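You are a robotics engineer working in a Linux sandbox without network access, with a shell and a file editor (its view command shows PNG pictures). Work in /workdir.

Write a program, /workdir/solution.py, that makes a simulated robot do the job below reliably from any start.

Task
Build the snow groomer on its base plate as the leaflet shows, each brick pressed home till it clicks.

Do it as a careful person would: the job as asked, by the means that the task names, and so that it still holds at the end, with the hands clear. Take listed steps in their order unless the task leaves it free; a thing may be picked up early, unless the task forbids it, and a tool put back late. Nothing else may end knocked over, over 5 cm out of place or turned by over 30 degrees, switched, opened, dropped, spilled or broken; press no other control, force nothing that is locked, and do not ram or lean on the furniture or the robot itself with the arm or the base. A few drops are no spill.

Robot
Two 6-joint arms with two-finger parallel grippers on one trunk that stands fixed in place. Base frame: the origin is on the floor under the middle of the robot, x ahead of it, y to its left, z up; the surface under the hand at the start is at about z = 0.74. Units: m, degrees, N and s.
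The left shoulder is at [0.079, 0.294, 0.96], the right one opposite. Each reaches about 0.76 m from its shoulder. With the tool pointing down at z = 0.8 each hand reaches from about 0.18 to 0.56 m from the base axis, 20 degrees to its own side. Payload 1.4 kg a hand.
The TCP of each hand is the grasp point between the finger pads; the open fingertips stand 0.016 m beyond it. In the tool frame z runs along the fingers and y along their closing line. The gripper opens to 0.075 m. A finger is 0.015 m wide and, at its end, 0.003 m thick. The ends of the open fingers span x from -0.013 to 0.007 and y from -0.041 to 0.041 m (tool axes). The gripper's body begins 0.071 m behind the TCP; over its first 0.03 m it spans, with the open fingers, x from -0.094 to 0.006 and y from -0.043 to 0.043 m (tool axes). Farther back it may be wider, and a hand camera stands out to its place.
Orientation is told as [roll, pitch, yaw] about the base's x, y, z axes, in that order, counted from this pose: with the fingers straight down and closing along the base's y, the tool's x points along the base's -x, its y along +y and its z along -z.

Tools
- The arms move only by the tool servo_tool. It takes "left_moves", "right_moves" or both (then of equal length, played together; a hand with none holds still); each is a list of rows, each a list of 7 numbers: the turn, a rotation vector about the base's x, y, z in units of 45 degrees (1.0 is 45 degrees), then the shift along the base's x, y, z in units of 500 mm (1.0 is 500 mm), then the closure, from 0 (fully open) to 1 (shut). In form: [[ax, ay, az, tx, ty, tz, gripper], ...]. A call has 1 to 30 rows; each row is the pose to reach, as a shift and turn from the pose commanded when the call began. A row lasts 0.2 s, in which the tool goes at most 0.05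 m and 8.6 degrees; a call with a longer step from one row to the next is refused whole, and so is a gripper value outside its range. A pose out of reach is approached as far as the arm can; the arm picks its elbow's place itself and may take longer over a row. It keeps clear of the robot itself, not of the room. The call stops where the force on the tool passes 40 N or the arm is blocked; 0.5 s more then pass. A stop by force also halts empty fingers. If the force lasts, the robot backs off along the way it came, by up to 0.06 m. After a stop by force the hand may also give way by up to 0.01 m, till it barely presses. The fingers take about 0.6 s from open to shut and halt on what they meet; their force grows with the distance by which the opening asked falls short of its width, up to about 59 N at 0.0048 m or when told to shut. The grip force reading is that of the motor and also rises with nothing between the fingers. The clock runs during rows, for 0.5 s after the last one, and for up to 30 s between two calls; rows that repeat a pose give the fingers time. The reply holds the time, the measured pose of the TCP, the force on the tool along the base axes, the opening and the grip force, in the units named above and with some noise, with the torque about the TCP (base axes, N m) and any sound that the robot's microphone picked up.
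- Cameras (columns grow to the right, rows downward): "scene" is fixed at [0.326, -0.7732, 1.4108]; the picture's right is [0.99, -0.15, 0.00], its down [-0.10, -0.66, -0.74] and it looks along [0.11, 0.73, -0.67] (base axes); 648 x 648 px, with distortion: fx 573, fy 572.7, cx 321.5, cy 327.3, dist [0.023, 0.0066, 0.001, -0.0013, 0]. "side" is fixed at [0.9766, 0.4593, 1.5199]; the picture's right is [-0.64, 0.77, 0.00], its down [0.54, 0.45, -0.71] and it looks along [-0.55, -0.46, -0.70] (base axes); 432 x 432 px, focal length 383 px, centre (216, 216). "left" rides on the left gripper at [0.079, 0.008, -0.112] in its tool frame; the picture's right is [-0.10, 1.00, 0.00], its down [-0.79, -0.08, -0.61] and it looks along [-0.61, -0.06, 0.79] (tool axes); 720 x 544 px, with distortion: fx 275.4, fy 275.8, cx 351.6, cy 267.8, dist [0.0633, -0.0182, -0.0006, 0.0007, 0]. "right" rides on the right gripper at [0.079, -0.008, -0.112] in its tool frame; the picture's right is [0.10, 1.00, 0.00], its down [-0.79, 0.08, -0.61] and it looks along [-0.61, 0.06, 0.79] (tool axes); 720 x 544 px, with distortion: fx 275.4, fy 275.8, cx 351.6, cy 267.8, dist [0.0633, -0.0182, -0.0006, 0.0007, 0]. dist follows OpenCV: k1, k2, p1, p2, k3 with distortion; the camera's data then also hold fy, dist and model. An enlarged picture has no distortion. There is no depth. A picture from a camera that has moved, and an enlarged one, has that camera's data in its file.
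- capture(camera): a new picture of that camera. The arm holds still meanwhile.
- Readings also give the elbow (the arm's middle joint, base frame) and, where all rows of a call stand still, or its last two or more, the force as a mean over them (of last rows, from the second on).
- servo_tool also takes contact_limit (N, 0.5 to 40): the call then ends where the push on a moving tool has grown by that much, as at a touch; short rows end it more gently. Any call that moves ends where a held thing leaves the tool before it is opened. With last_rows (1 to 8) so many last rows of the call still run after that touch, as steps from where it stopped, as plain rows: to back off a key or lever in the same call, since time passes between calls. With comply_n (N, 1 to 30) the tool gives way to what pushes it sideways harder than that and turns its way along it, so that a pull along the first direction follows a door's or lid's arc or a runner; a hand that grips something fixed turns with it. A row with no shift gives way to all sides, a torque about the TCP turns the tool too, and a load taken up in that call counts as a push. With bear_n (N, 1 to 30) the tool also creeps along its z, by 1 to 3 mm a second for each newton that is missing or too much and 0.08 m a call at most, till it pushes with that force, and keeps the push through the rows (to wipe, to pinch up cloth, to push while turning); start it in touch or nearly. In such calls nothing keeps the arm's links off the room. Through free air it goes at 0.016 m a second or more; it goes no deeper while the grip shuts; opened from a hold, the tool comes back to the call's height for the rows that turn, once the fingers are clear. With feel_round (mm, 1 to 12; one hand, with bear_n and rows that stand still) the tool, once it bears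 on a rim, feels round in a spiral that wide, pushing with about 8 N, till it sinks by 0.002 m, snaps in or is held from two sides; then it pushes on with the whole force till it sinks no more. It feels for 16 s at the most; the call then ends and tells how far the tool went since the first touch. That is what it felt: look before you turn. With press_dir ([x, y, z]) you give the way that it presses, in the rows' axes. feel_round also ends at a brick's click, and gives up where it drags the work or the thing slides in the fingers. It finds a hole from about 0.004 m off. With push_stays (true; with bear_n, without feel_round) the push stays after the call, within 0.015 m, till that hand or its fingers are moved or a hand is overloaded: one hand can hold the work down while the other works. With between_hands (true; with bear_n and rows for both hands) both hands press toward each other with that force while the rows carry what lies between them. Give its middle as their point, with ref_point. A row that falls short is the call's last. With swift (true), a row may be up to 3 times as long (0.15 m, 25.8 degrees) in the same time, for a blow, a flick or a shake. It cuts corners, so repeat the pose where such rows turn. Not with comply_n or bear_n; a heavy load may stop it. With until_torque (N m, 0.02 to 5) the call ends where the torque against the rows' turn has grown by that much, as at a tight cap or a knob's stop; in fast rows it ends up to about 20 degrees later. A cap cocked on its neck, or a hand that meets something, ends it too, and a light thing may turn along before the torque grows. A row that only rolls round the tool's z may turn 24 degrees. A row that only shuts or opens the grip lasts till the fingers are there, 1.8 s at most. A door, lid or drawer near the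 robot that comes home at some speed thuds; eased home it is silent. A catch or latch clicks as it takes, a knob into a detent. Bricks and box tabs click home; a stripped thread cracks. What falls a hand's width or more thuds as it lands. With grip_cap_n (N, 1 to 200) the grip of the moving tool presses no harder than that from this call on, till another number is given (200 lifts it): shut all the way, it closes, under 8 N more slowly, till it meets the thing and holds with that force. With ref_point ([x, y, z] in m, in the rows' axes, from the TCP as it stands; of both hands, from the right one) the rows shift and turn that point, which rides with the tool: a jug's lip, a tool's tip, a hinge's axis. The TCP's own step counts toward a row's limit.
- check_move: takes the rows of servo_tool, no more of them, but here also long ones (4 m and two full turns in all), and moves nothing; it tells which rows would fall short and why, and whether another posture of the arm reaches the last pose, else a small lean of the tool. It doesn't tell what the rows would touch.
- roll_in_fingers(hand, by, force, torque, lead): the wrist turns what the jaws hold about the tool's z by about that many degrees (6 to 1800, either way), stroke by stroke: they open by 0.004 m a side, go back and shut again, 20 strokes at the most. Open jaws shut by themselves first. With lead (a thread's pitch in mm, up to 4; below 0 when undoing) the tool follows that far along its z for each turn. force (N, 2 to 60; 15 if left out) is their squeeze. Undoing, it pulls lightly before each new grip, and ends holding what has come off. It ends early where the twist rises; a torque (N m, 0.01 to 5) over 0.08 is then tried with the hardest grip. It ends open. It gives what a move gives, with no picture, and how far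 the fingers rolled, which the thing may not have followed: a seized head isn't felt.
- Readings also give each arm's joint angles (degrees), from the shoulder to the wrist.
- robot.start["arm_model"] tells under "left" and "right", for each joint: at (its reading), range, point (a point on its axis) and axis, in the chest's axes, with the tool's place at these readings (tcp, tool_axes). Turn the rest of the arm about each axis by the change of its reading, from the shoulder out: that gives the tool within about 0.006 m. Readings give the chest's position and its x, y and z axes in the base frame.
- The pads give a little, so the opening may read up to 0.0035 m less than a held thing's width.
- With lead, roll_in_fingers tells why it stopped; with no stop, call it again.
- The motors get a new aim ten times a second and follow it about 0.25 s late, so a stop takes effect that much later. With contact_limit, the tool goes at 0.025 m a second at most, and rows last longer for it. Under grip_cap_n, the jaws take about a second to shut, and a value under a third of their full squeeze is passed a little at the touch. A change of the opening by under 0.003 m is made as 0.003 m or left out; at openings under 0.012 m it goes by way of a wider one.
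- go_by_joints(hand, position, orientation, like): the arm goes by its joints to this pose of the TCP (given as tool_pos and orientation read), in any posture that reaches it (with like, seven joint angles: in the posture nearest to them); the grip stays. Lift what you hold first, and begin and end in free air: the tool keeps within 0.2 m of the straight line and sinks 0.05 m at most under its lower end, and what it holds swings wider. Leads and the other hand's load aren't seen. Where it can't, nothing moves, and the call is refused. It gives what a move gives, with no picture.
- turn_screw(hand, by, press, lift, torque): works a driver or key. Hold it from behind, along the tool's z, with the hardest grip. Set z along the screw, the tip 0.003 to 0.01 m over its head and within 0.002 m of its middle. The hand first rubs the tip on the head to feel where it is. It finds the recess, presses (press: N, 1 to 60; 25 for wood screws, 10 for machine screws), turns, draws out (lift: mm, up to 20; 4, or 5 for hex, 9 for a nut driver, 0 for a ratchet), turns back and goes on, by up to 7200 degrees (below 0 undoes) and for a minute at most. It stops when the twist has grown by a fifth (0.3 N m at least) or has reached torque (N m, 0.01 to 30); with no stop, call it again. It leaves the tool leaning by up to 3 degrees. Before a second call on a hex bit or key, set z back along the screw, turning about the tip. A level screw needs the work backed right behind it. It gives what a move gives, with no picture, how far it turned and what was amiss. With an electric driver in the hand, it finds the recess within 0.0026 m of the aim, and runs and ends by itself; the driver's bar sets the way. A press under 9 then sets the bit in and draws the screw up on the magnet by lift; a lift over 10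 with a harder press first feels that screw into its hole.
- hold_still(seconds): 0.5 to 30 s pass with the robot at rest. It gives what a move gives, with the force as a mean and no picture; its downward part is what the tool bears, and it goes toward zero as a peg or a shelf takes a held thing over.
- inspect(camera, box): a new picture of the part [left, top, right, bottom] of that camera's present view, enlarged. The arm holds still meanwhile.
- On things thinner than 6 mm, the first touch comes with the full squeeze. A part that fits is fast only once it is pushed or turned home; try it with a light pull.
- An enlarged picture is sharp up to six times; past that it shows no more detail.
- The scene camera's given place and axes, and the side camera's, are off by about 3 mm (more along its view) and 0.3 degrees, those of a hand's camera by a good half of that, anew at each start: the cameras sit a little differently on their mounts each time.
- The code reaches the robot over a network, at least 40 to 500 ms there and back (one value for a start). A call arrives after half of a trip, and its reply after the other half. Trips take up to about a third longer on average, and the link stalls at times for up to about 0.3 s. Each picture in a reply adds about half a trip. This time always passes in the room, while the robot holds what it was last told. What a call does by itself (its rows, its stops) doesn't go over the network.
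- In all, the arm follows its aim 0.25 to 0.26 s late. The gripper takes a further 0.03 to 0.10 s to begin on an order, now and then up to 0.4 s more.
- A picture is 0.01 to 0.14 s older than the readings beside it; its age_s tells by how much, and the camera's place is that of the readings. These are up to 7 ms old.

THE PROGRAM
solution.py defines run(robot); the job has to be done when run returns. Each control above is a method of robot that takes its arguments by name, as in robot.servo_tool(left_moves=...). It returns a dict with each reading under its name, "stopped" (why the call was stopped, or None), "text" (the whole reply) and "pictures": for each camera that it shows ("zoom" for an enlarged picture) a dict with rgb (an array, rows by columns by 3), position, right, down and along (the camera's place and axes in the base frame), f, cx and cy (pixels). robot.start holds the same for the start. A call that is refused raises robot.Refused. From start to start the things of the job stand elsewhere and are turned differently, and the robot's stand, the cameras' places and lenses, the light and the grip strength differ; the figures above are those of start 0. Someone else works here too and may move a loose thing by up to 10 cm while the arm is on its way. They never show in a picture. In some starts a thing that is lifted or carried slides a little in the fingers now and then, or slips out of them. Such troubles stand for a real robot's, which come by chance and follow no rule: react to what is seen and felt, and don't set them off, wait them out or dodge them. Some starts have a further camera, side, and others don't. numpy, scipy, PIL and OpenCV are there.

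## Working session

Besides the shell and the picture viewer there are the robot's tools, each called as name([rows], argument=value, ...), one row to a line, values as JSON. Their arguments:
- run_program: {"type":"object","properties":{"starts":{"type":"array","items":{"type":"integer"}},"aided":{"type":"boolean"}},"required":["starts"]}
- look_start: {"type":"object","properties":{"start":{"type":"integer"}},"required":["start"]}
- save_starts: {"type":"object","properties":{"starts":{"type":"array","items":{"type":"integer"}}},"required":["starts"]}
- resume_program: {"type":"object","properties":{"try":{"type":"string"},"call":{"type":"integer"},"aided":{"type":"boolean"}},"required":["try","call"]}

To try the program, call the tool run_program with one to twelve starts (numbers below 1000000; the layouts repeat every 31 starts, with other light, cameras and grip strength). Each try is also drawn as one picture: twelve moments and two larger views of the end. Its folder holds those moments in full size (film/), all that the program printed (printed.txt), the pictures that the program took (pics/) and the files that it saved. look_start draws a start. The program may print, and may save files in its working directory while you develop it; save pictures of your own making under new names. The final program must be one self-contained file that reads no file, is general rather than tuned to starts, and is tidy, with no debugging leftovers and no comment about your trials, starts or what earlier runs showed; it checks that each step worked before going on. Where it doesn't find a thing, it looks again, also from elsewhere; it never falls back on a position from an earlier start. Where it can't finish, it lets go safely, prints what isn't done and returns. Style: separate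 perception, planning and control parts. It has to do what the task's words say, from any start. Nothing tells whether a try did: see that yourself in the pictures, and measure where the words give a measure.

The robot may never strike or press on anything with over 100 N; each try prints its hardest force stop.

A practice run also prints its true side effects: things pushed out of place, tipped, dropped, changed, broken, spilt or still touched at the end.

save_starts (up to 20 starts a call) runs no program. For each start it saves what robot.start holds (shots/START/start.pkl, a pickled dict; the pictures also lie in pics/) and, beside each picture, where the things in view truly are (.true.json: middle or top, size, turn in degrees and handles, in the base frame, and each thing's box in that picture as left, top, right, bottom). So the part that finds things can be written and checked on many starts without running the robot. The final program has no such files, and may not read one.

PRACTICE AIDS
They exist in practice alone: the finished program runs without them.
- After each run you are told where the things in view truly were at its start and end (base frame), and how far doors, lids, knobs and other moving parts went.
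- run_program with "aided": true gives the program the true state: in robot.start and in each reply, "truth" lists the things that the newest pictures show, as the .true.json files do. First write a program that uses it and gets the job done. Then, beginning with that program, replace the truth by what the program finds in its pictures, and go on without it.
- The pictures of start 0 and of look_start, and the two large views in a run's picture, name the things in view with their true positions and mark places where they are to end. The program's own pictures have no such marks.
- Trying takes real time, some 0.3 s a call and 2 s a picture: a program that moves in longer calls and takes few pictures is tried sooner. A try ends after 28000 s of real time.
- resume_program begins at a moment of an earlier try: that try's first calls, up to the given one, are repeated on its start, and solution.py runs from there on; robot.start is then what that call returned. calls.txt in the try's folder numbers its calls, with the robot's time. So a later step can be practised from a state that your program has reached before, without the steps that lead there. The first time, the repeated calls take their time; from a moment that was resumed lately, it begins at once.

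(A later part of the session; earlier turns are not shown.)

View /workdir/view/a.png

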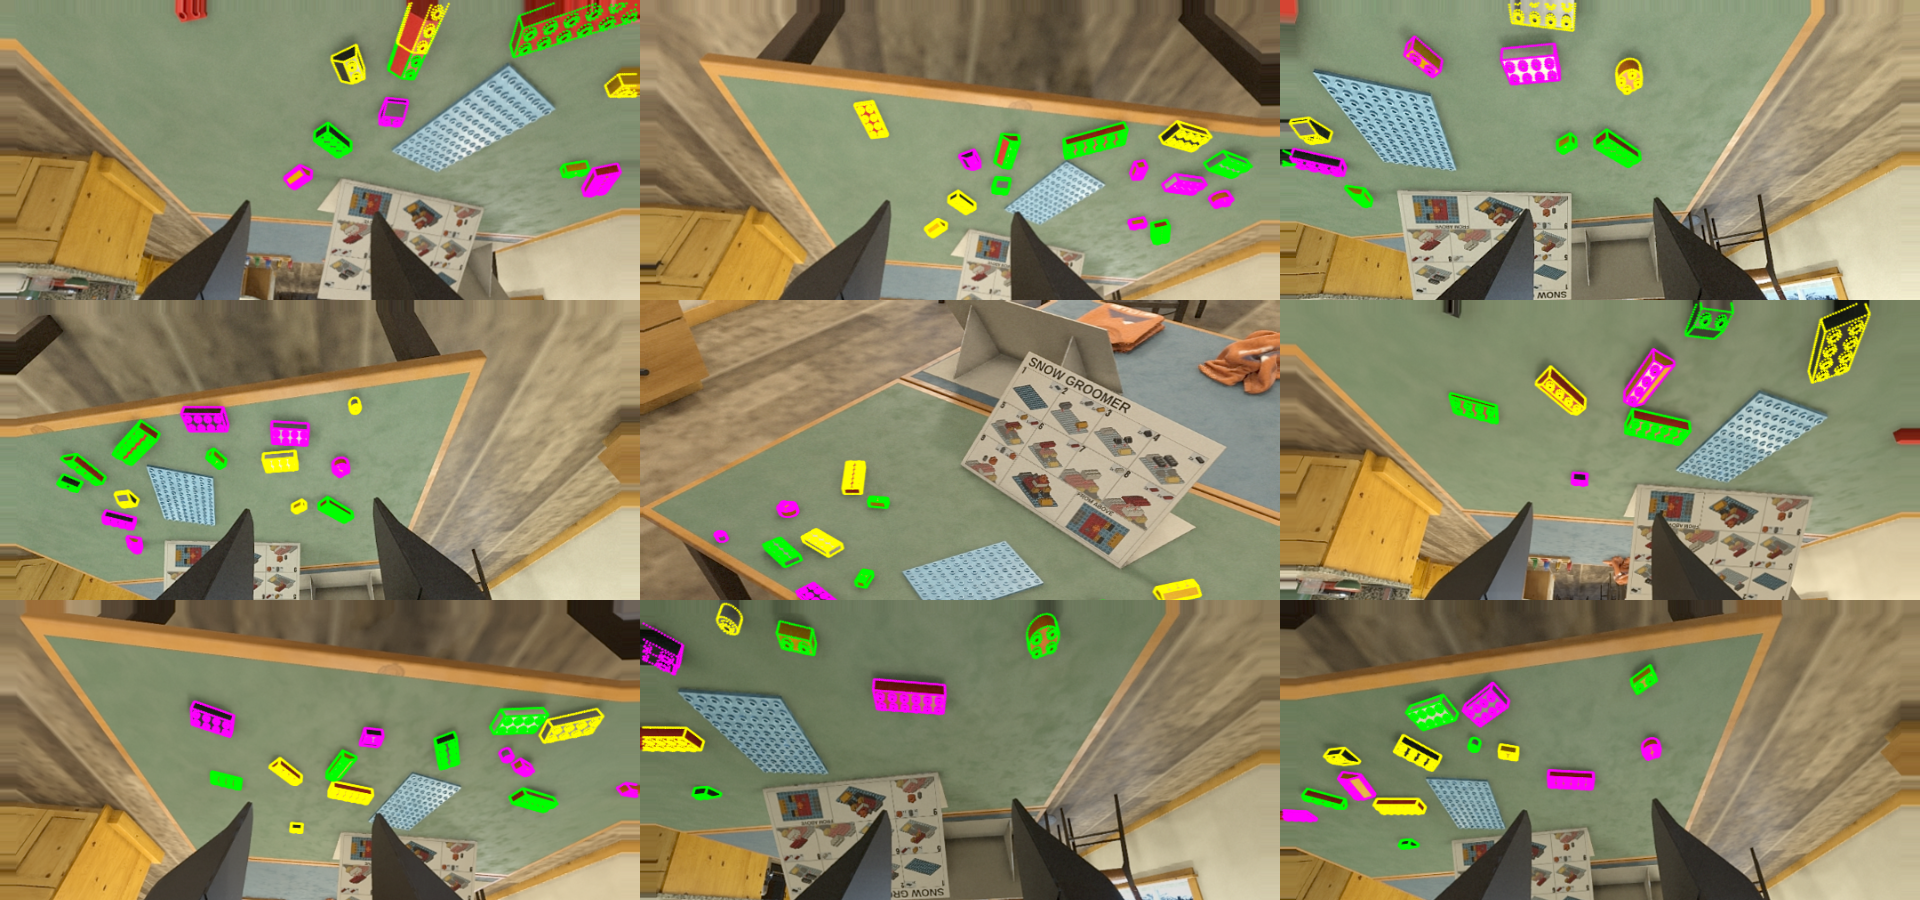

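```bash
cd /workdir; wc -l src/*.py dev/*.py exp/*.py; cat dev/build.sh; cat src/a_geometry.py
```

```text
# Notes
## Leaflet (same 15 bricks in all 31 layouts). Plate 12 (u) x 8 (v), pitch 16 mm, brick 19.2 high, plates 6.4, studs ~4.2
step2: grey 2x4 u0-1 v2-5 L0; yellow slope 2x4 u10-11 v2-5 L0 (studs u=10, slopes to +u)
step3: black slope 2x2 u7-8 v1-2 and v5-6 L0 (studs u=7)
step4: black 2x4 u3-6 v1-2 and v5-6 L0
step5: yellow 1x2 u7 v1-2, v5-6 L1; red 2x6 u5-6 v1-6 L1
step6: red 2x6 u3-4 v1-6 L1
step7: white 2x4 u5-6 v2-5 L2
step8: red plate 2x4 u5-6 v2-5 L3; red slope 2x4 u3-4 v2-5 L2 (studs u=4, slopes to -u)
step9: grey round 1x1 u4 v2 L3; orange round 2x2 u5-6 v3-4 L3+1/3
shots/N/ hold start.pkl + truth for layouts 0..30
  141 src/a_geometry.py
  146 src/b_bricks.py
  241 src/c_vision.py
  189 src/d_survey.py
  119 src/e_calib.py
  153 src/f_plan.py
  140 src/h_arm.py
   19 dev/layouts.py
    4 dev/load.py
   46 dev/logs.py
   13 dev/mosaic.py
   10 dev/plot.py
   13 dev/rect.py
   17 dev/replay.py
   20 dev/sheet.py
   16 dev/test_survey.py
   37 dev/tools.py
   29 exp/cal0.py
   52 exp/common.py
   19 exp/e1.py
   34 exp/e2.py
   61 exp/e3.py
   37 exp/e4.py
   20 exp/fing.py
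   68 exp/fit0.py
   28 exp/lib0.py
   23 exp/t1.py
   16 exp/t2.py
   19 exp/t3.py
   22 exp/t4.py
 1752 total
#!/bin/bash
# usage: build.sh [extra files...]   (src + extras -> solution.py)
cd /workdir; cat src/*.py "$@" > solution.py; python3 -m py_compile solution.py
"""Builds the snow groomer of the leaflet on its base plate."""
import functools
import itertools
from dataclasses import dataclass, field

import cv2
import numpy as np
from scipy.optimize import least_squares, linear_sum_assignment
from scipy.spatial import ConvexHull
from scipy.spatial.transform import Rotation

# ======================================================================================
# Geometry
# ======================================================================================

UP = np.array([0.0, 0.0, 1.0])
TOOL_DOWN = np.diag([-1.0, 1.0, -1.0])


def unit(v):
    return v / np.maximum(np.linalg.norm(v, axis=-1, keepdims=True), 1e-12)


def wrap(angle, period=2 * np.pi):
    return (angle + period / 2) % period - period / 2


def frame(position=(0, 0, 0), rotation=None):
    pose = np.eye(4)
    pose[:3, 3] = position
    if rotation is not None:
        pose[:3, :3] = rotation
    return pose


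def turn(vector):
    return cv2.Rodrigues(np.asarray(vector, float))[0]


def rotvec(rotation):
    return Rotation.from_matrix(rotation[:3, :3]).as_rotvec()


def twist(v):
    """The pose with shift v[:3] and rotation vector v[3:6]."""
    return frame(v[:3], turn(v[3:6]))


def untwist(pose):
    return np.r_[pose[:3, 3], rotvec(pose)]


def upright(x, y, z, yaw):
    return frame((x, y, z), turn(UP * yaw))


def yaw_of(pose):
    return np.arctan2(pose[1, 0] - pose[0, 1], pose[0, 0] + pose[1, 1])


def tilt_of(pose):
    return np.arccos(np.clip(pose[2, 2], -1, 1))


def inv(pose):
    return frame(-pose[:3, :3].T @ pose[:3, 3], pose[:3, :3].T)


def apply(pose, points):
    return np.asarray(points) @ pose[:3, :3].T + pose[:3, 3]


def shifted(pose, shift):
    """One pose or a stack of them, moved along the base's axes."""
    return pose + frame(shift) - np.eye(4)


def raised(pose, height):
    return shifted(pose, UP * height)


def tool_rotation(heading, tilt):
    """The fingers close across the heading and point along it by the tilt; the camera is behind them."""
    return turn(UP * heading) @ turn([0, -tilt, 0]) @ TOOL_DOWN


def gap(a, b):
    """Distance and angle between two poses."""
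    return np.linalg.norm(a[:3, 3] - b[:3, 3]), np.linalg.norm(rotvec(a[:3, :3] @ b[:3, :3].T))


class Kinematics:
    """One arm's joints, from the arm model in the start readings. Angles are in radians."""

    def __init__(self, model, chest):
        used = [i for i, axis in enumerate(model["axis"]) if np.any(axis)]
        self.used = used
        self.at = np.radians(model["at"])[used]
        self.low, self.high = np.radians(model["range"])[used].T
        self.points = np.array(model["point"])[used] + chest
        self.axes = unit(np.array(model["axis"], float)[used])
        left, _, right = np.linalg.svd(np.array(model["tool_axes"]).T)
        self.tool = frame(np.array(model["tcp"]) + chest, left @ right)
        base, shoulder, elbow, wrist, roll = self.points[:5]
        self.base = base[:2]
        self.shoulder = np.array([np.linalg.norm(shoulder[:2] - base[:2]), shoulder[2]])
        self.upper, self.fore = np.linalg.norm(elbow - shoulder), np.linalg.norm(wrist - elbow)
        centre = roll + self.axes[4] * ((wrist - roll) @ self.axes[4])
        self.drop = np.linalg.norm(centre - wrist)
        self.centre = apply(inv(self.tool), centre)
        self.signs = np.array([self.axes[0, 2], 1, 1, 1,
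                               np.sign(self.axes[4, :2] @ (shoulder - base)[:2]),
                               np.sign(self.axes[5] @ self.tool[:3, 2])])
        self.zero = np.zeros(6)
        self.zero = self.at - self.inverse(self.tool)

    def forward(self, q):
        pose = np.eye(4)
        for point, axis, angle in zip(self.points, self.axes, q - self.at):
            rotation = turn(axis * angle)
            pose = pose @ frame(point - rotation @ point, rotation)
        return pose @ self.tool

    def inverse(self, pose):
        """Joint angles (elbow up) for one pose or a stack of them; NaN where out of reach."""
        x, z = pose[..., :3, 0], pose[..., :3, 2]
        centre = pose[..., :3, :3] @ self.centre + pose[..., :3, 3]
        out = centre[..., :2] - self.base
        azimuth = np.arctan2(out[..., 1], out[..., 0])
        radial = np.stack([np.cos(azimuth), np.sin(azimuth), 0 * azimuth], -1)
        normal = np.cross(UP, radial)
        pitch = np.arctan2((z * radial).sum(-1), z[..., 2]) % (2 * np.pi)
        roll = np.arcsin(np.clip((z * normal).sum(-1), -1, 1))
        back = unit(np.cross(normal, z))
        spin = np.arctan2((np.cross(back, x) * z).sum(-1), (back * x).sum(-1))
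        r = np.linalg.norm(out, axis=-1) - self.drop * np.sin(pitch) - self.shoulder[0]
        h = centre[..., 2] - self.drop * np.cos(pitch) - self.shoulder[1]
        cosine = (r * r + h * h - self.upper ** 2 - self.fore ** 2) / (2 * self.upper * self.fore)
        bend = np.arccos(np.where(abs(cosine) <= 1, cosine, np.nan))
        lean = np.arctan2(r, h) - np.arctan2(self.fore * np.sin(bend), self.upper + self.fore * np.cos(bend))
        return np.stack([azimuth, lean, bend, pitch - lean - bend, roll, spin], -1) * self.signs + self.zero
```

```bash
cd /workdir; cat src/b_bricks.py src/c_vision.py
```

```text
# ======================================================================================
# The bricks, the leaflet and the hand
# ======================================================================================

PITCH, BRICK, THIN = 0.016, 0.0192, 0.0064
STUD_HEIGHT, STUD_RADIUS, STUD_BORE = 0.0042, 0.00463, 0.00292
PLAY = 0.00025      # a side stands this far inside its grid line, and its lower edge as far up
LIP = 0.0069        # height of the low side of a slope


def hull_planes(points):
    return ConvexHull(points).equations


def line_samples(a, b, step):
    count = max(2, int(np.linalg.norm(b - a) / step))
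    share = (np.arange(count)[:, None] + 0.5) / count
    return a + share * (b - a), np.tile(unit(b - a), (count, 1))


def ring_samples(centres, radius, count):
    a = 2 * np.pi * (np.arange(count) + 0.5) / count
    ring, along = np.c_[np.cos(a), np.sin(a), 0 * a], np.c_[-np.sin(a), np.cos(a), 0 * a]
    return (np.asarray(centres)[:, None] + radius * ring).reshape(-1, 3), np.tile(along, (len(centres), 1))


class Shape:
    """A kind of brick. Its origin is the middle of its underside; a slope falls toward +x."""

    def __init__(self, name, colour, nx, ny, height=BRICK, form="box"):
        self.name, self.colour, self.height, self.form = name, colour, height, form
        self.half = np.array([nx, ny]) * PITCH / 2 - PLAY
        self.radius = self.half[0] if form == "round" else np.linalg.norm(self.half)
        self.period = 2 * np.pi if form == "slope" else np.pi / 2 if nx == ny else np.pi
        if form == "round" and nx == 1:
            self.period = np.pi / 6
        self.turns = np.array([upright(0, 0, 0, a) for a in np.arange(0, 2 * np.pi - 0.01, self.period)])
        self.studs = np.array([[(i - (nx - 1) / 2) * PITCH, (j - (ny - 1) / 2) * PITCH, height]
                               for i in range(1 if form == "slope" else nx) for j in range(ny)])
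        hx, hy = self.half
        if form == "round":
            self.corners = ring_samples([[0, 0, PLAY], [0, 0, height]], hx, 24)[0]
            body = [ring_samples([[0, 0, z]], hx, 16 * nx + 12) for z in (PLAY, height)]
        else:
            section = [(-hx, PLAY), (hx, PLAY), (hx, height), (-hx, height)]
            if form == "slope":
                section[2:3] = [(hx, LIP), (0, height)]
            ends = np.array([[[x, y, z] for x, z in section] for y in (-hy, hy)])
            self.corners = ends.reshape(-1, 3)
            edges = list(zip(*ends)) + [(end[i - 1], end[i]) for end in ends for i in range(len(end))]
            body = [line_samples(a, b, 0.002) for a, b in edges]
        self.planes = hull_planes(self.corners)
        tops = self.studs + UP * STUD_HEIGHT
        rings = [ring_samples(tops, STUD_RADIUS, 12), ring_samples(tops, STUD_BORE, 12),
                 ring_samples(self.studs, STUD_RADIUS, 12)]
        self.points = np.vstack([p for p, _ in body + rings])
        self.tangents = np.vstack([t for _, t in body + rings])
        self.on_body = np.arange(len(self.points)) < sum(len(p) for p, _ in body)
        self.outline = np.vstack([self.corners, ring_samples(tops, STUD_RADIUS, 8)[0]])

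    def __repr__(self):
        return self.name


BASE_PLATE = Shape("base plate", "blue", 12, 8, THIN)
GREY_2X4 = Shape("grey 2x4 brick", "grey", 2, 4)
BLACK_2X4 = Shape("black 2x4 brick", "black", 2, 4)
WHITE_2X4 = Shape("white 2x4 brick", "white", 2, 4)
RED_2X6 = Shape("red 2x6 brick", "red", 2, 6)
RED_PLATE = Shape("red 2x4 plate", "red", 2, 4, THIN)
YELLOW_1X2 = Shape("yellow 1x2 brick", "yellow", 1, 2)
YELLOW_SLOPE = Shape("yellow 2x4 slope", "yellow", 2, 4, form="slope")
RED_SLOPE = Shape("red 2x4 slope", "red", 2, 4, form="slope")
BLACK_SLOPE = Shape("black 2x2 slope", "black", 2, 2, form="slope")
GREY_ROUND = Shape("grey round brick", "grey", 1, 1, form="round")
ORANGE_ROUND = Shape("orange round brick", "orange", 2, 2, form="round")


@dataclass(eq=False)
class Seat:
    """Where the leaflet puts a brick: its middle in studs from the plate's corner stud."""
    step: int
    shape: Shape
    u: float
    v: float
    level: float
    turned: float = 0

    @property
    def pose(self):
        return upright((self.u - 5.5) * PITCH, (self.v - 3.5) * PITCH, THIN + self.level * BRICK,
                       np.radians(self.turned))


LEAFLET = [
    Seat(2, GREY_2X4, 0.5, 3.5, 0), Seat(2, YELLOW_SLOPE, 10.5, 3.5, 0),
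    Seat(3, BLACK_SLOPE, 7.5, 1.5, 0), Seat(3, BLACK_SLOPE, 7.5, 5.5, 0),
    Seat(4, BLACK_2X4, 4.5, 1.5, 0, 90), Seat(4, BLACK_2X4, 4.5, 5.5, 0, 90),
    Seat(5, YELLOW_1X2, 7, 1.5, 1), Seat(5, YELLOW_1X2, 7, 5.5, 1), Seat(5, RED_2X6, 5.5, 3.5, 1),
    Seat(6, RED_2X6, 3.5, 3.5, 1),
    Seat(7, WHITE_2X4, 5.5, 3.5, 2),
    Seat(8, RED_PLATE, 5.5, 3.5, 3), Seat(8, RED_SLOPE, 3.5, 3.5, 2, 180),
    Seat(9, GREY_ROUND, 4, 2, 3), Seat(9, ORANGE_ROUND, 5.5, 3.5, 3 + THIN / BRICK),
]

TABLE = 0.74        # about; the true height is measured
OPEN = 0.075
TIP = 0.016         # the fingertips' place along the tool's z
FINGER_POINT = np.array([0.0071, 0.0, 0.0138])       # between the fingers' corners that stand out in their camera
# Sections of a finger, from its tip up: z, least x, greatest x, thickness (tool frame).
FINGER = np.array([[TIP, -0.0055, 0.007, 0.0025], [-0.012, -0.030, 0.007, 0.0067],
                   [-0.033, -0.052, 0.008, 0.016], [-0.060, -0.097, 0.009, 0.028]])


def box_points(low, high, step=1.0):
    axes = [np.linspace(a, b, int((b - a) / step) + 2) for a, b in zip(low, high)]
    return np.array(list(itertools.product(*axes)))


# The gripper's body, the wrist motor, the camera's arm and the camera (tool frame).
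HAND = np.vstack([box_points((-0.097, -0.055, -0.1), (0.009, 0.055, -0.06), 0.041),
                  box_points((-0.135, -0.03, -0.2), (-0.07, 0.03, -0.14)),
                  box_points((0.0, -0.008, -0.131), (0.075, 0.008, -0.13), 0.02),
                  apply(frame((0.086, 0, -0.122), turn([0, -0.66, 0])),
                        box_points((-0.011, -0.019, -0.011), (0.011, 0.019, 0.011), 0.02))])


def hand_blocks(opening, grown):
    """Corner points of the convex pieces of the hand that its own camera sees."""
    fingers = [np.array([[x, side * (opening / 2 + y), z + grown] for z, x0, x1, thick in FINGER[i:i + 2]
                         for x in (x0 - grown, x1 + grown) for y in (-grown / 2, thick + grown)])
               for side in (-1, 1) for i in range(len(FINGER) - 1)]
    return fingers + [box_points((-0.097, -0.06, -0.12), (0.009 + grown, 0.06, -0.06 + grown))]


@functools.lru_cache(None)
def hand_points(narrowest, widest):
    """Points on the hand while the fingers move between two openings."""
    points = []
    for z in TIP - np.array([0, 3, 6, 10, 14, 19, 25, 32, 40, 50, 62]) / 1000:
        x0, x1, thick = (np.interp(-z, -FINGER[:, 0], FINGER[:, i]) for i in (1, 2, 3))
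        points += [[x, side * y, z] for x in np.linspace(x0, x1, 3 + int((x1 - x0) / 0.02))
                   for y in (narrowest / 2, widest / 2 + thick) for side in (-1, 1)]
    return np.vstack([points, HAND])


# ======================================================================================
# Perception: fitting known shapes to pictures
# ======================================================================================

def camera_pose(picture):
    left, _, right = np.linalg.svd(np.c_[picture["right"], picture["down"], picture["along"]])
    return frame(picture["position"], left @ right)


class View:
    """An undistorted picture. `pose` is the camera's place in the frame that things are given in."""

    def __init__(self, picture):
        self.rgb = np.asarray(picture["rgb"], np.uint8)
        self.f = np.array([picture["f"], picture.get("fy", picture["f"])], float)
        self.c = np.array([picture["cx"], picture["cy"]], float)
        self.size = np.array(self.rgb.shape[1::-1])
        self.valid = np.ones(self.rgb.shape[:2], np.uint8)
        if np.any(picture.get("dist", 0)):
            matrix = np.array([[self.f[0], 0, self.c[0]], [0, self.f[1], self.c[1]], [0, 0, 1]])
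            maps = cv2.initUndistortRectifyMap(matrix, np.array(picture["dist"], float), None, matrix,
                                               tuple(self.size), cv2.CV_32FC1)
            self.rgb = cv2.remap(self.rgb, *maps, cv2.INTER_CUBIC, borderMode=cv2.BORDER_REPLICATE)
            self.valid = cv2.remap(self.valid, *maps, cv2.INTER_NEAREST)
        self.pose = self.told = camera_pose(picture)
        self.log = cv2.GaussianBlur(np.log(self.rgb.astype(np.float32) + 12), (0, 0), 0.8)
        self.blockers = []      # convex things that ride with the camera, as planes in its frame
        self.hand_mask = np.zeros(self.valid.shape, bool)
        self.leeway = np.array([0.03, 0.03, 0.01, 0.02, 0.02, 0.2])     # how far off things may seem in it
        self._fields = {}

    @property
    def eye(self):
        return self.pose[:3, 3]

    def pixels(self, local):
        return local[..., :2] / np.maximum(local[..., 2:], 1e-3) * self.f + self.c

    def project(self, points):
        return self.pixels(apply(inv(self.pose), points))

    def onto_level(self, pixels, z):
        rays = np.concatenate([(pixels - self.c) / self.f, np.ones_like(pixels[..., :1])], -1) @ self.pose[:3, :3].T
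        return self.eye + rays * (z - self.eye[2]) / np.minimum(rays[..., 2:], -1e-6)

    def inside(self, pixels, border=3):
        return ((pixels >= border) & (pixels < self.size - 1 - border)).all(-1)

    def at(self, image, pixels):
        column, row = np.moveaxis(np.clip(pixels + 0.5, 0, self.size - 1).astype(int), -1, 0)
        return image[row, column]

    def scale(self, point):
        """Pixels to a metre at that point."""
        return self.f[0] / max(apply(inv(self.pose), point)[2], 0.03)

    def edge_field(self, blur):
        """Edge directions as doubled-angle vectors of length up to 1, whatever the contrast."""
        blur = max(0.5, round(2 * blur) / 2)
        if blur not in self._fields:
            gx, gy = cv2.Sobel(self.log, -1, 1, 0) / 8, cv2.Sobel(self.log, -1, 0, 1) / 8
            power = (gx * gx + gy * gy).sum(2)
            weight = 1 / (power + 0.015 ** 2 + 3 * np.median(power))
            doubled = np.dstack([(gx * gx - gy * gy).sum(2) * weight, 2 * (gx * gy).sum(2) * weight])
            doubled = cv2.GaussianBlur(doubled, (0, 0), blur) * max(1, blur / 1.5) ** 0.7
            doubled[[0, -1]] = doubled[:, [0, -1]] = 0
            self._fields[blur] = doubled
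        return self._fields[blur]


def behind_planes(planes, points, eye):
    """Which points a convex body hides from the eye."""
    height = points @ planes[:, :3].T + planes[:, 3] + 0.00005
    rate = (eye - points) @ planes[:, :3].T
    rate[abs(rate) < 1e-9] = 1e-9
    reach = -height / rate
    enter = np.where(rate < 0, reach, 0).max(1).clip(0)
    return enter < np.where(rate > 0, reach, 1).min(1).clip(None, 1)


def behind_studs(studs, points, eye):
    """Which points the studs on one top face hide from the eye."""
    hidden = np.zeros(len(points), bool)
    ray = eye - points
    rise = np.where(abs(ray[:, 2]) < 1e-9, 1e-9, ray[:, 2])
    ends = np.sort((studs[0, 2] + np.array([0, STUD_HEIGHT - 0.0001]) - points[:, 2:]) / rise[:, None]).clip(0, 1)
    low = np.flatnonzero(ends[:, 1] > ends[:, 0])
    flat, offset = ray[low, None, :2], studs[None, :, :2] - points[low, None, :2]
    share = ((offset * flat).sum(2) / ((flat * flat).sum(2) + 1e-12)).clip(ends[low, :1], ends[low, 1:])
    hidden[low] = (((offset - share[..., None] * flat) ** 2).sum(2) < (STUD_RADIUS - 0.0002) ** 2).any(1)
    return hidden


def hidden_by(view, points, others):
    """Which points lie behind the other things, given as (shape, pose), or behind the hand."""
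    hidden = np.zeros(len(points), bool)
    for shape, pose in others:
        local, eye = apply(inv(pose), points), apply(inv(pose), view.eye)
        hidden |= behind_planes(shape.planes, local, eye) | behind_studs(shape.studs, local, eye)
    local = apply(inv(view.pose), points)
    for planes in view.blockers:
        hidden |= behind_planes(planes, local, np.zeros(3))
    return hidden


class Edges:
    """The edge points of a rigid group of shapes that show in a view when it stands near `pose`."""

    def __init__(self, view, parts, pose, others=(), border=3):
        points, tangents, on_body, owner = [], [], [], []
        for index, (shape, place) in enumerate(parts):
            p, t, b = shape.points, shape.tangents, shape.on_body
            if shape.form == "round":
                eye = apply(inv(pose @ place), view.eye)
                side = unit(np.cross(UP, eye)) * shape.radius * 1.01
                for foot in (side, -side):
                    more, along = line_samples(foot, foot + UP * shape.height, 0.0015)
                    p, t, b = np.r_[p, more], np.r_[t, along], np.r_[b, np.ones(len(more), bool)]
            points.append(apply(place, p))
            tangents.append(t @ place[:3, :3].T)
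            on_body.append(b)
            owner.append(np.full(len(p), index))
        points, tangents, on_body, owner = map(np.concatenate, (points, tangents, on_body, owner))
        world = apply(pose, points)
        seen = view.inside(view.project(world), border)
        seen[seen] = ~hidden_by(view, world[seen], [(s, pose @ p) for s, p in parts] + list(others))
        self.view = view
        self.points, self.tangents, self.on_body, self.owner = points[seen], tangents[seen], on_body[seen], owner[seen]

    def __len__(self):
        return len(self.points)

    def _project(self, poses, pick=slice(None)):
        """Pixels and unit normals of the points, and the points in the camera's frame."""
        to_camera = inv(self.view.pose) @ poses
        rotation = np.swapaxes(to_camera[..., :3, :3], -1, -2)
        local = self.points[pick] @ rotation + to_camera[..., None, :3, 3]
        along = self.tangents[pick] @ rotation
        along = unit(along[..., :2] * local[..., 2:] - local[..., :2] * along[..., 2:])
        return self.view.pixels(local), along[..., ::-1] * [-1, 1], local

    def agreement(self, poses, blur=1.0, pick=slice(None)):
        """For each point, how well the picture's edge direction agrees with it (-1 to 1)."""
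        pixels, normal, _ = self._project(poses, pick)
        doubled = self.view.at(self.view.edge_field(blur), pixels)
        nx, ny = normal[..., 0], normal[..., 1]
        return doubled[..., 0] * (nx * nx - ny * ny) + doubled[..., 1] * 2 * nx * ny

    def score(self, poses, blur=1.0, most=None):
        """Mean agreement for one pose or a stack; outlines and studs count alike."""
        poses = np.asarray(poses)
        if poses.ndim == 3 and len(poses) > 1000:
            return np.concatenate([self.score(poses[i:i + 1000], blur, most) for i in range(0, len(poses), 1000)])
        total = np.zeros(poses.shape[:-2])
        for group in (np.flatnonzero(self.on_body), np.flatnonzero(~self.on_body)):
            if most and len(group) > most // 2:
                group = np.random.default_rng(0).choice(group, most // 2, replace=False)
            if len(group):
                total = total + self.agreement(poses, blur, group).sum(-1) / max(len(group), 12) / 2
        return total

    def equations(self, pose, reach):
        """Offsets to the strongest edges within `reach` pixels, and their slopes by a twist of the pose."""
        pixels, normal, local = self._project(pose)
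        steps = np.arange(-reach - 1, reach + 1.01, 0.5)
        probe = (pixels[:, None] + normal[:, None] * steps[:, None]).astype(np.float32)
        profile = cv2.remap(self.view.log, probe[..., 0], probe[..., 1], cv2.INTER_CUBIC,
                            borderMode=cv2.BORDER_REPLICATE)
        slope = np.linalg.norm(profile[:, 2:] - profile[:, :-2], axis=2)
        middle = slope[:, 1:-1]
        peaks = (middle >= slope[:, :-2]) & (middle > slope[:, 2:])
        merit = peaks * np.sqrt(middle) * np.exp(-0.5 * (steps[2:-2] / reach) ** 2)
        best, rows = merit.argmax(1), np.arange(len(self))
        a, b, c = slope[rows, best], slope[rows, best + 1], slope[rows, best + 2]
        offset = steps[2:-2][best] + (0.25 * (a - c) / np.minimum(a - 2 * b + c, -1e-9)).clip(-0.25, 0.25)
        weight = peaks[rows, best] * b * b / (b * b + 0.04 ** 2)
        flat = normal * self.view.f / local[:, 2:]
        by_shift = np.c_[flat, -(flat * local[:, :2]).sum(1) / local[:, 2]] @ (inv(self.view.pose) @ pose)[:3, :3]
        return np.c_[by_shift, np.cross(self.points, by_shift)], offset, weight


def refine(views, parts, pose, leeway, others=(), reaches=(4, 3, 2, 1.5, 1.5), prior=None):
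    """Moves the pose till the edges fit; `leeway` holds six standard deviations in its own axes."""
    prior, stiffness = pose if prior is None else prior, np.diag(1 / np.square(leeway))
    edges = [e for e in (Edges(view, parts, pose, others) for view in views) if len(e) > 5]
    for reach in reaches if edges else ():
        slopes, offset, weight = map(np.concatenate, zip(*(e.equations(pose, reach) for e in edges)))
        pull, step = stiffness @ untwist(inv(pose) @ prior), np.zeros(6)
        for width in (reach, reach / 2, reach / 3):
            weighted = slopes.T * (weight / (1 + ((offset - slopes @ step) / width) ** 2) ** 2)
            step = np.linalg.solve(weighted @ slopes + stiffness, weighted @ offset + pull)
        pose = pose @ twist(step)
    return pose


def match(view, parts, pose, others=()):
    edges = Edges(view, parts, pose, others)
    return float(edges.score(pose)) if len(edges) else 0.0


def pose_grid(pose, spans, steps):
    """All poses within the spans (three shifts, three turns, own axes) round a pose."""
    axes = [np.arange(-int(span / step + 0.5), int(span / step + 0.5) + 1) * step if span else [0.0]
            for span, step in zip(spans, steps)]
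    offsets = np.stack(np.meshgrid(*axes, indexing="ij"), -1).reshape(-1, 6)
    moves = np.tile(np.eye(4), (len(offsets), 1, 1))
    moves[:, :3, :3], moves[:, :3, 3] = Rotation.from_rotvec(offsets[:, 3:]).as_matrix(), offsets[:, :3]
    return pose @ moves


def search(view, parts, pose, spans, leeway, others=(), step=0.0015, tries=4):
    """The best-fitting pose within the spans round a guess, and its score."""
    edges = Edges(view, parts, pose, others)
    if len(edges) < 10:
        return pose, 0.0
    extent = max(np.sqrt(edges.points.var(0).sum()) * 1.2, 0.008)
    grid = pose_grid(pose, spans, [step] * 3 + [step / extent] * 3)
    blur = 0.55 * step * view.scale(pose[:3, 3])
    scores = edges.score(grid, blur, most=300)
    found = []
    for _ in range(tries):
        best = grid[scores.argmax()]
        reach = max(2.5, 1.5 * blur)
        fitted = refine([view], parts, best, leeway, others, (reach, reach, 0.7 * reach, 2, 1.5))
        found.append((fitted, match(view, parts, fitted, others)))
        apart = np.linalg.norm(grid[:, :3, 3] - best[:3, 3], axis=1) + extent * np.linalg.norm(
            grid[:, :3, :3] - best[:3, :3], axis=(1, 2)) / np.sqrt(2)
        scores[apart < 2.5 * step] = -np.inf
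        if not np.isfinite(scores.max()):
            break
    return max(found, key=lambda f: f[1])


def alone(shape):
    return [(shape, np.eye(4))]


FREE = np.array([0.01, 0.01, 0.01, 0.1, 0.1, 0.1])
ON_TABLE = np.array([0.01, 0.01, 0.002, 0.005, 0.005, 0.2])
```

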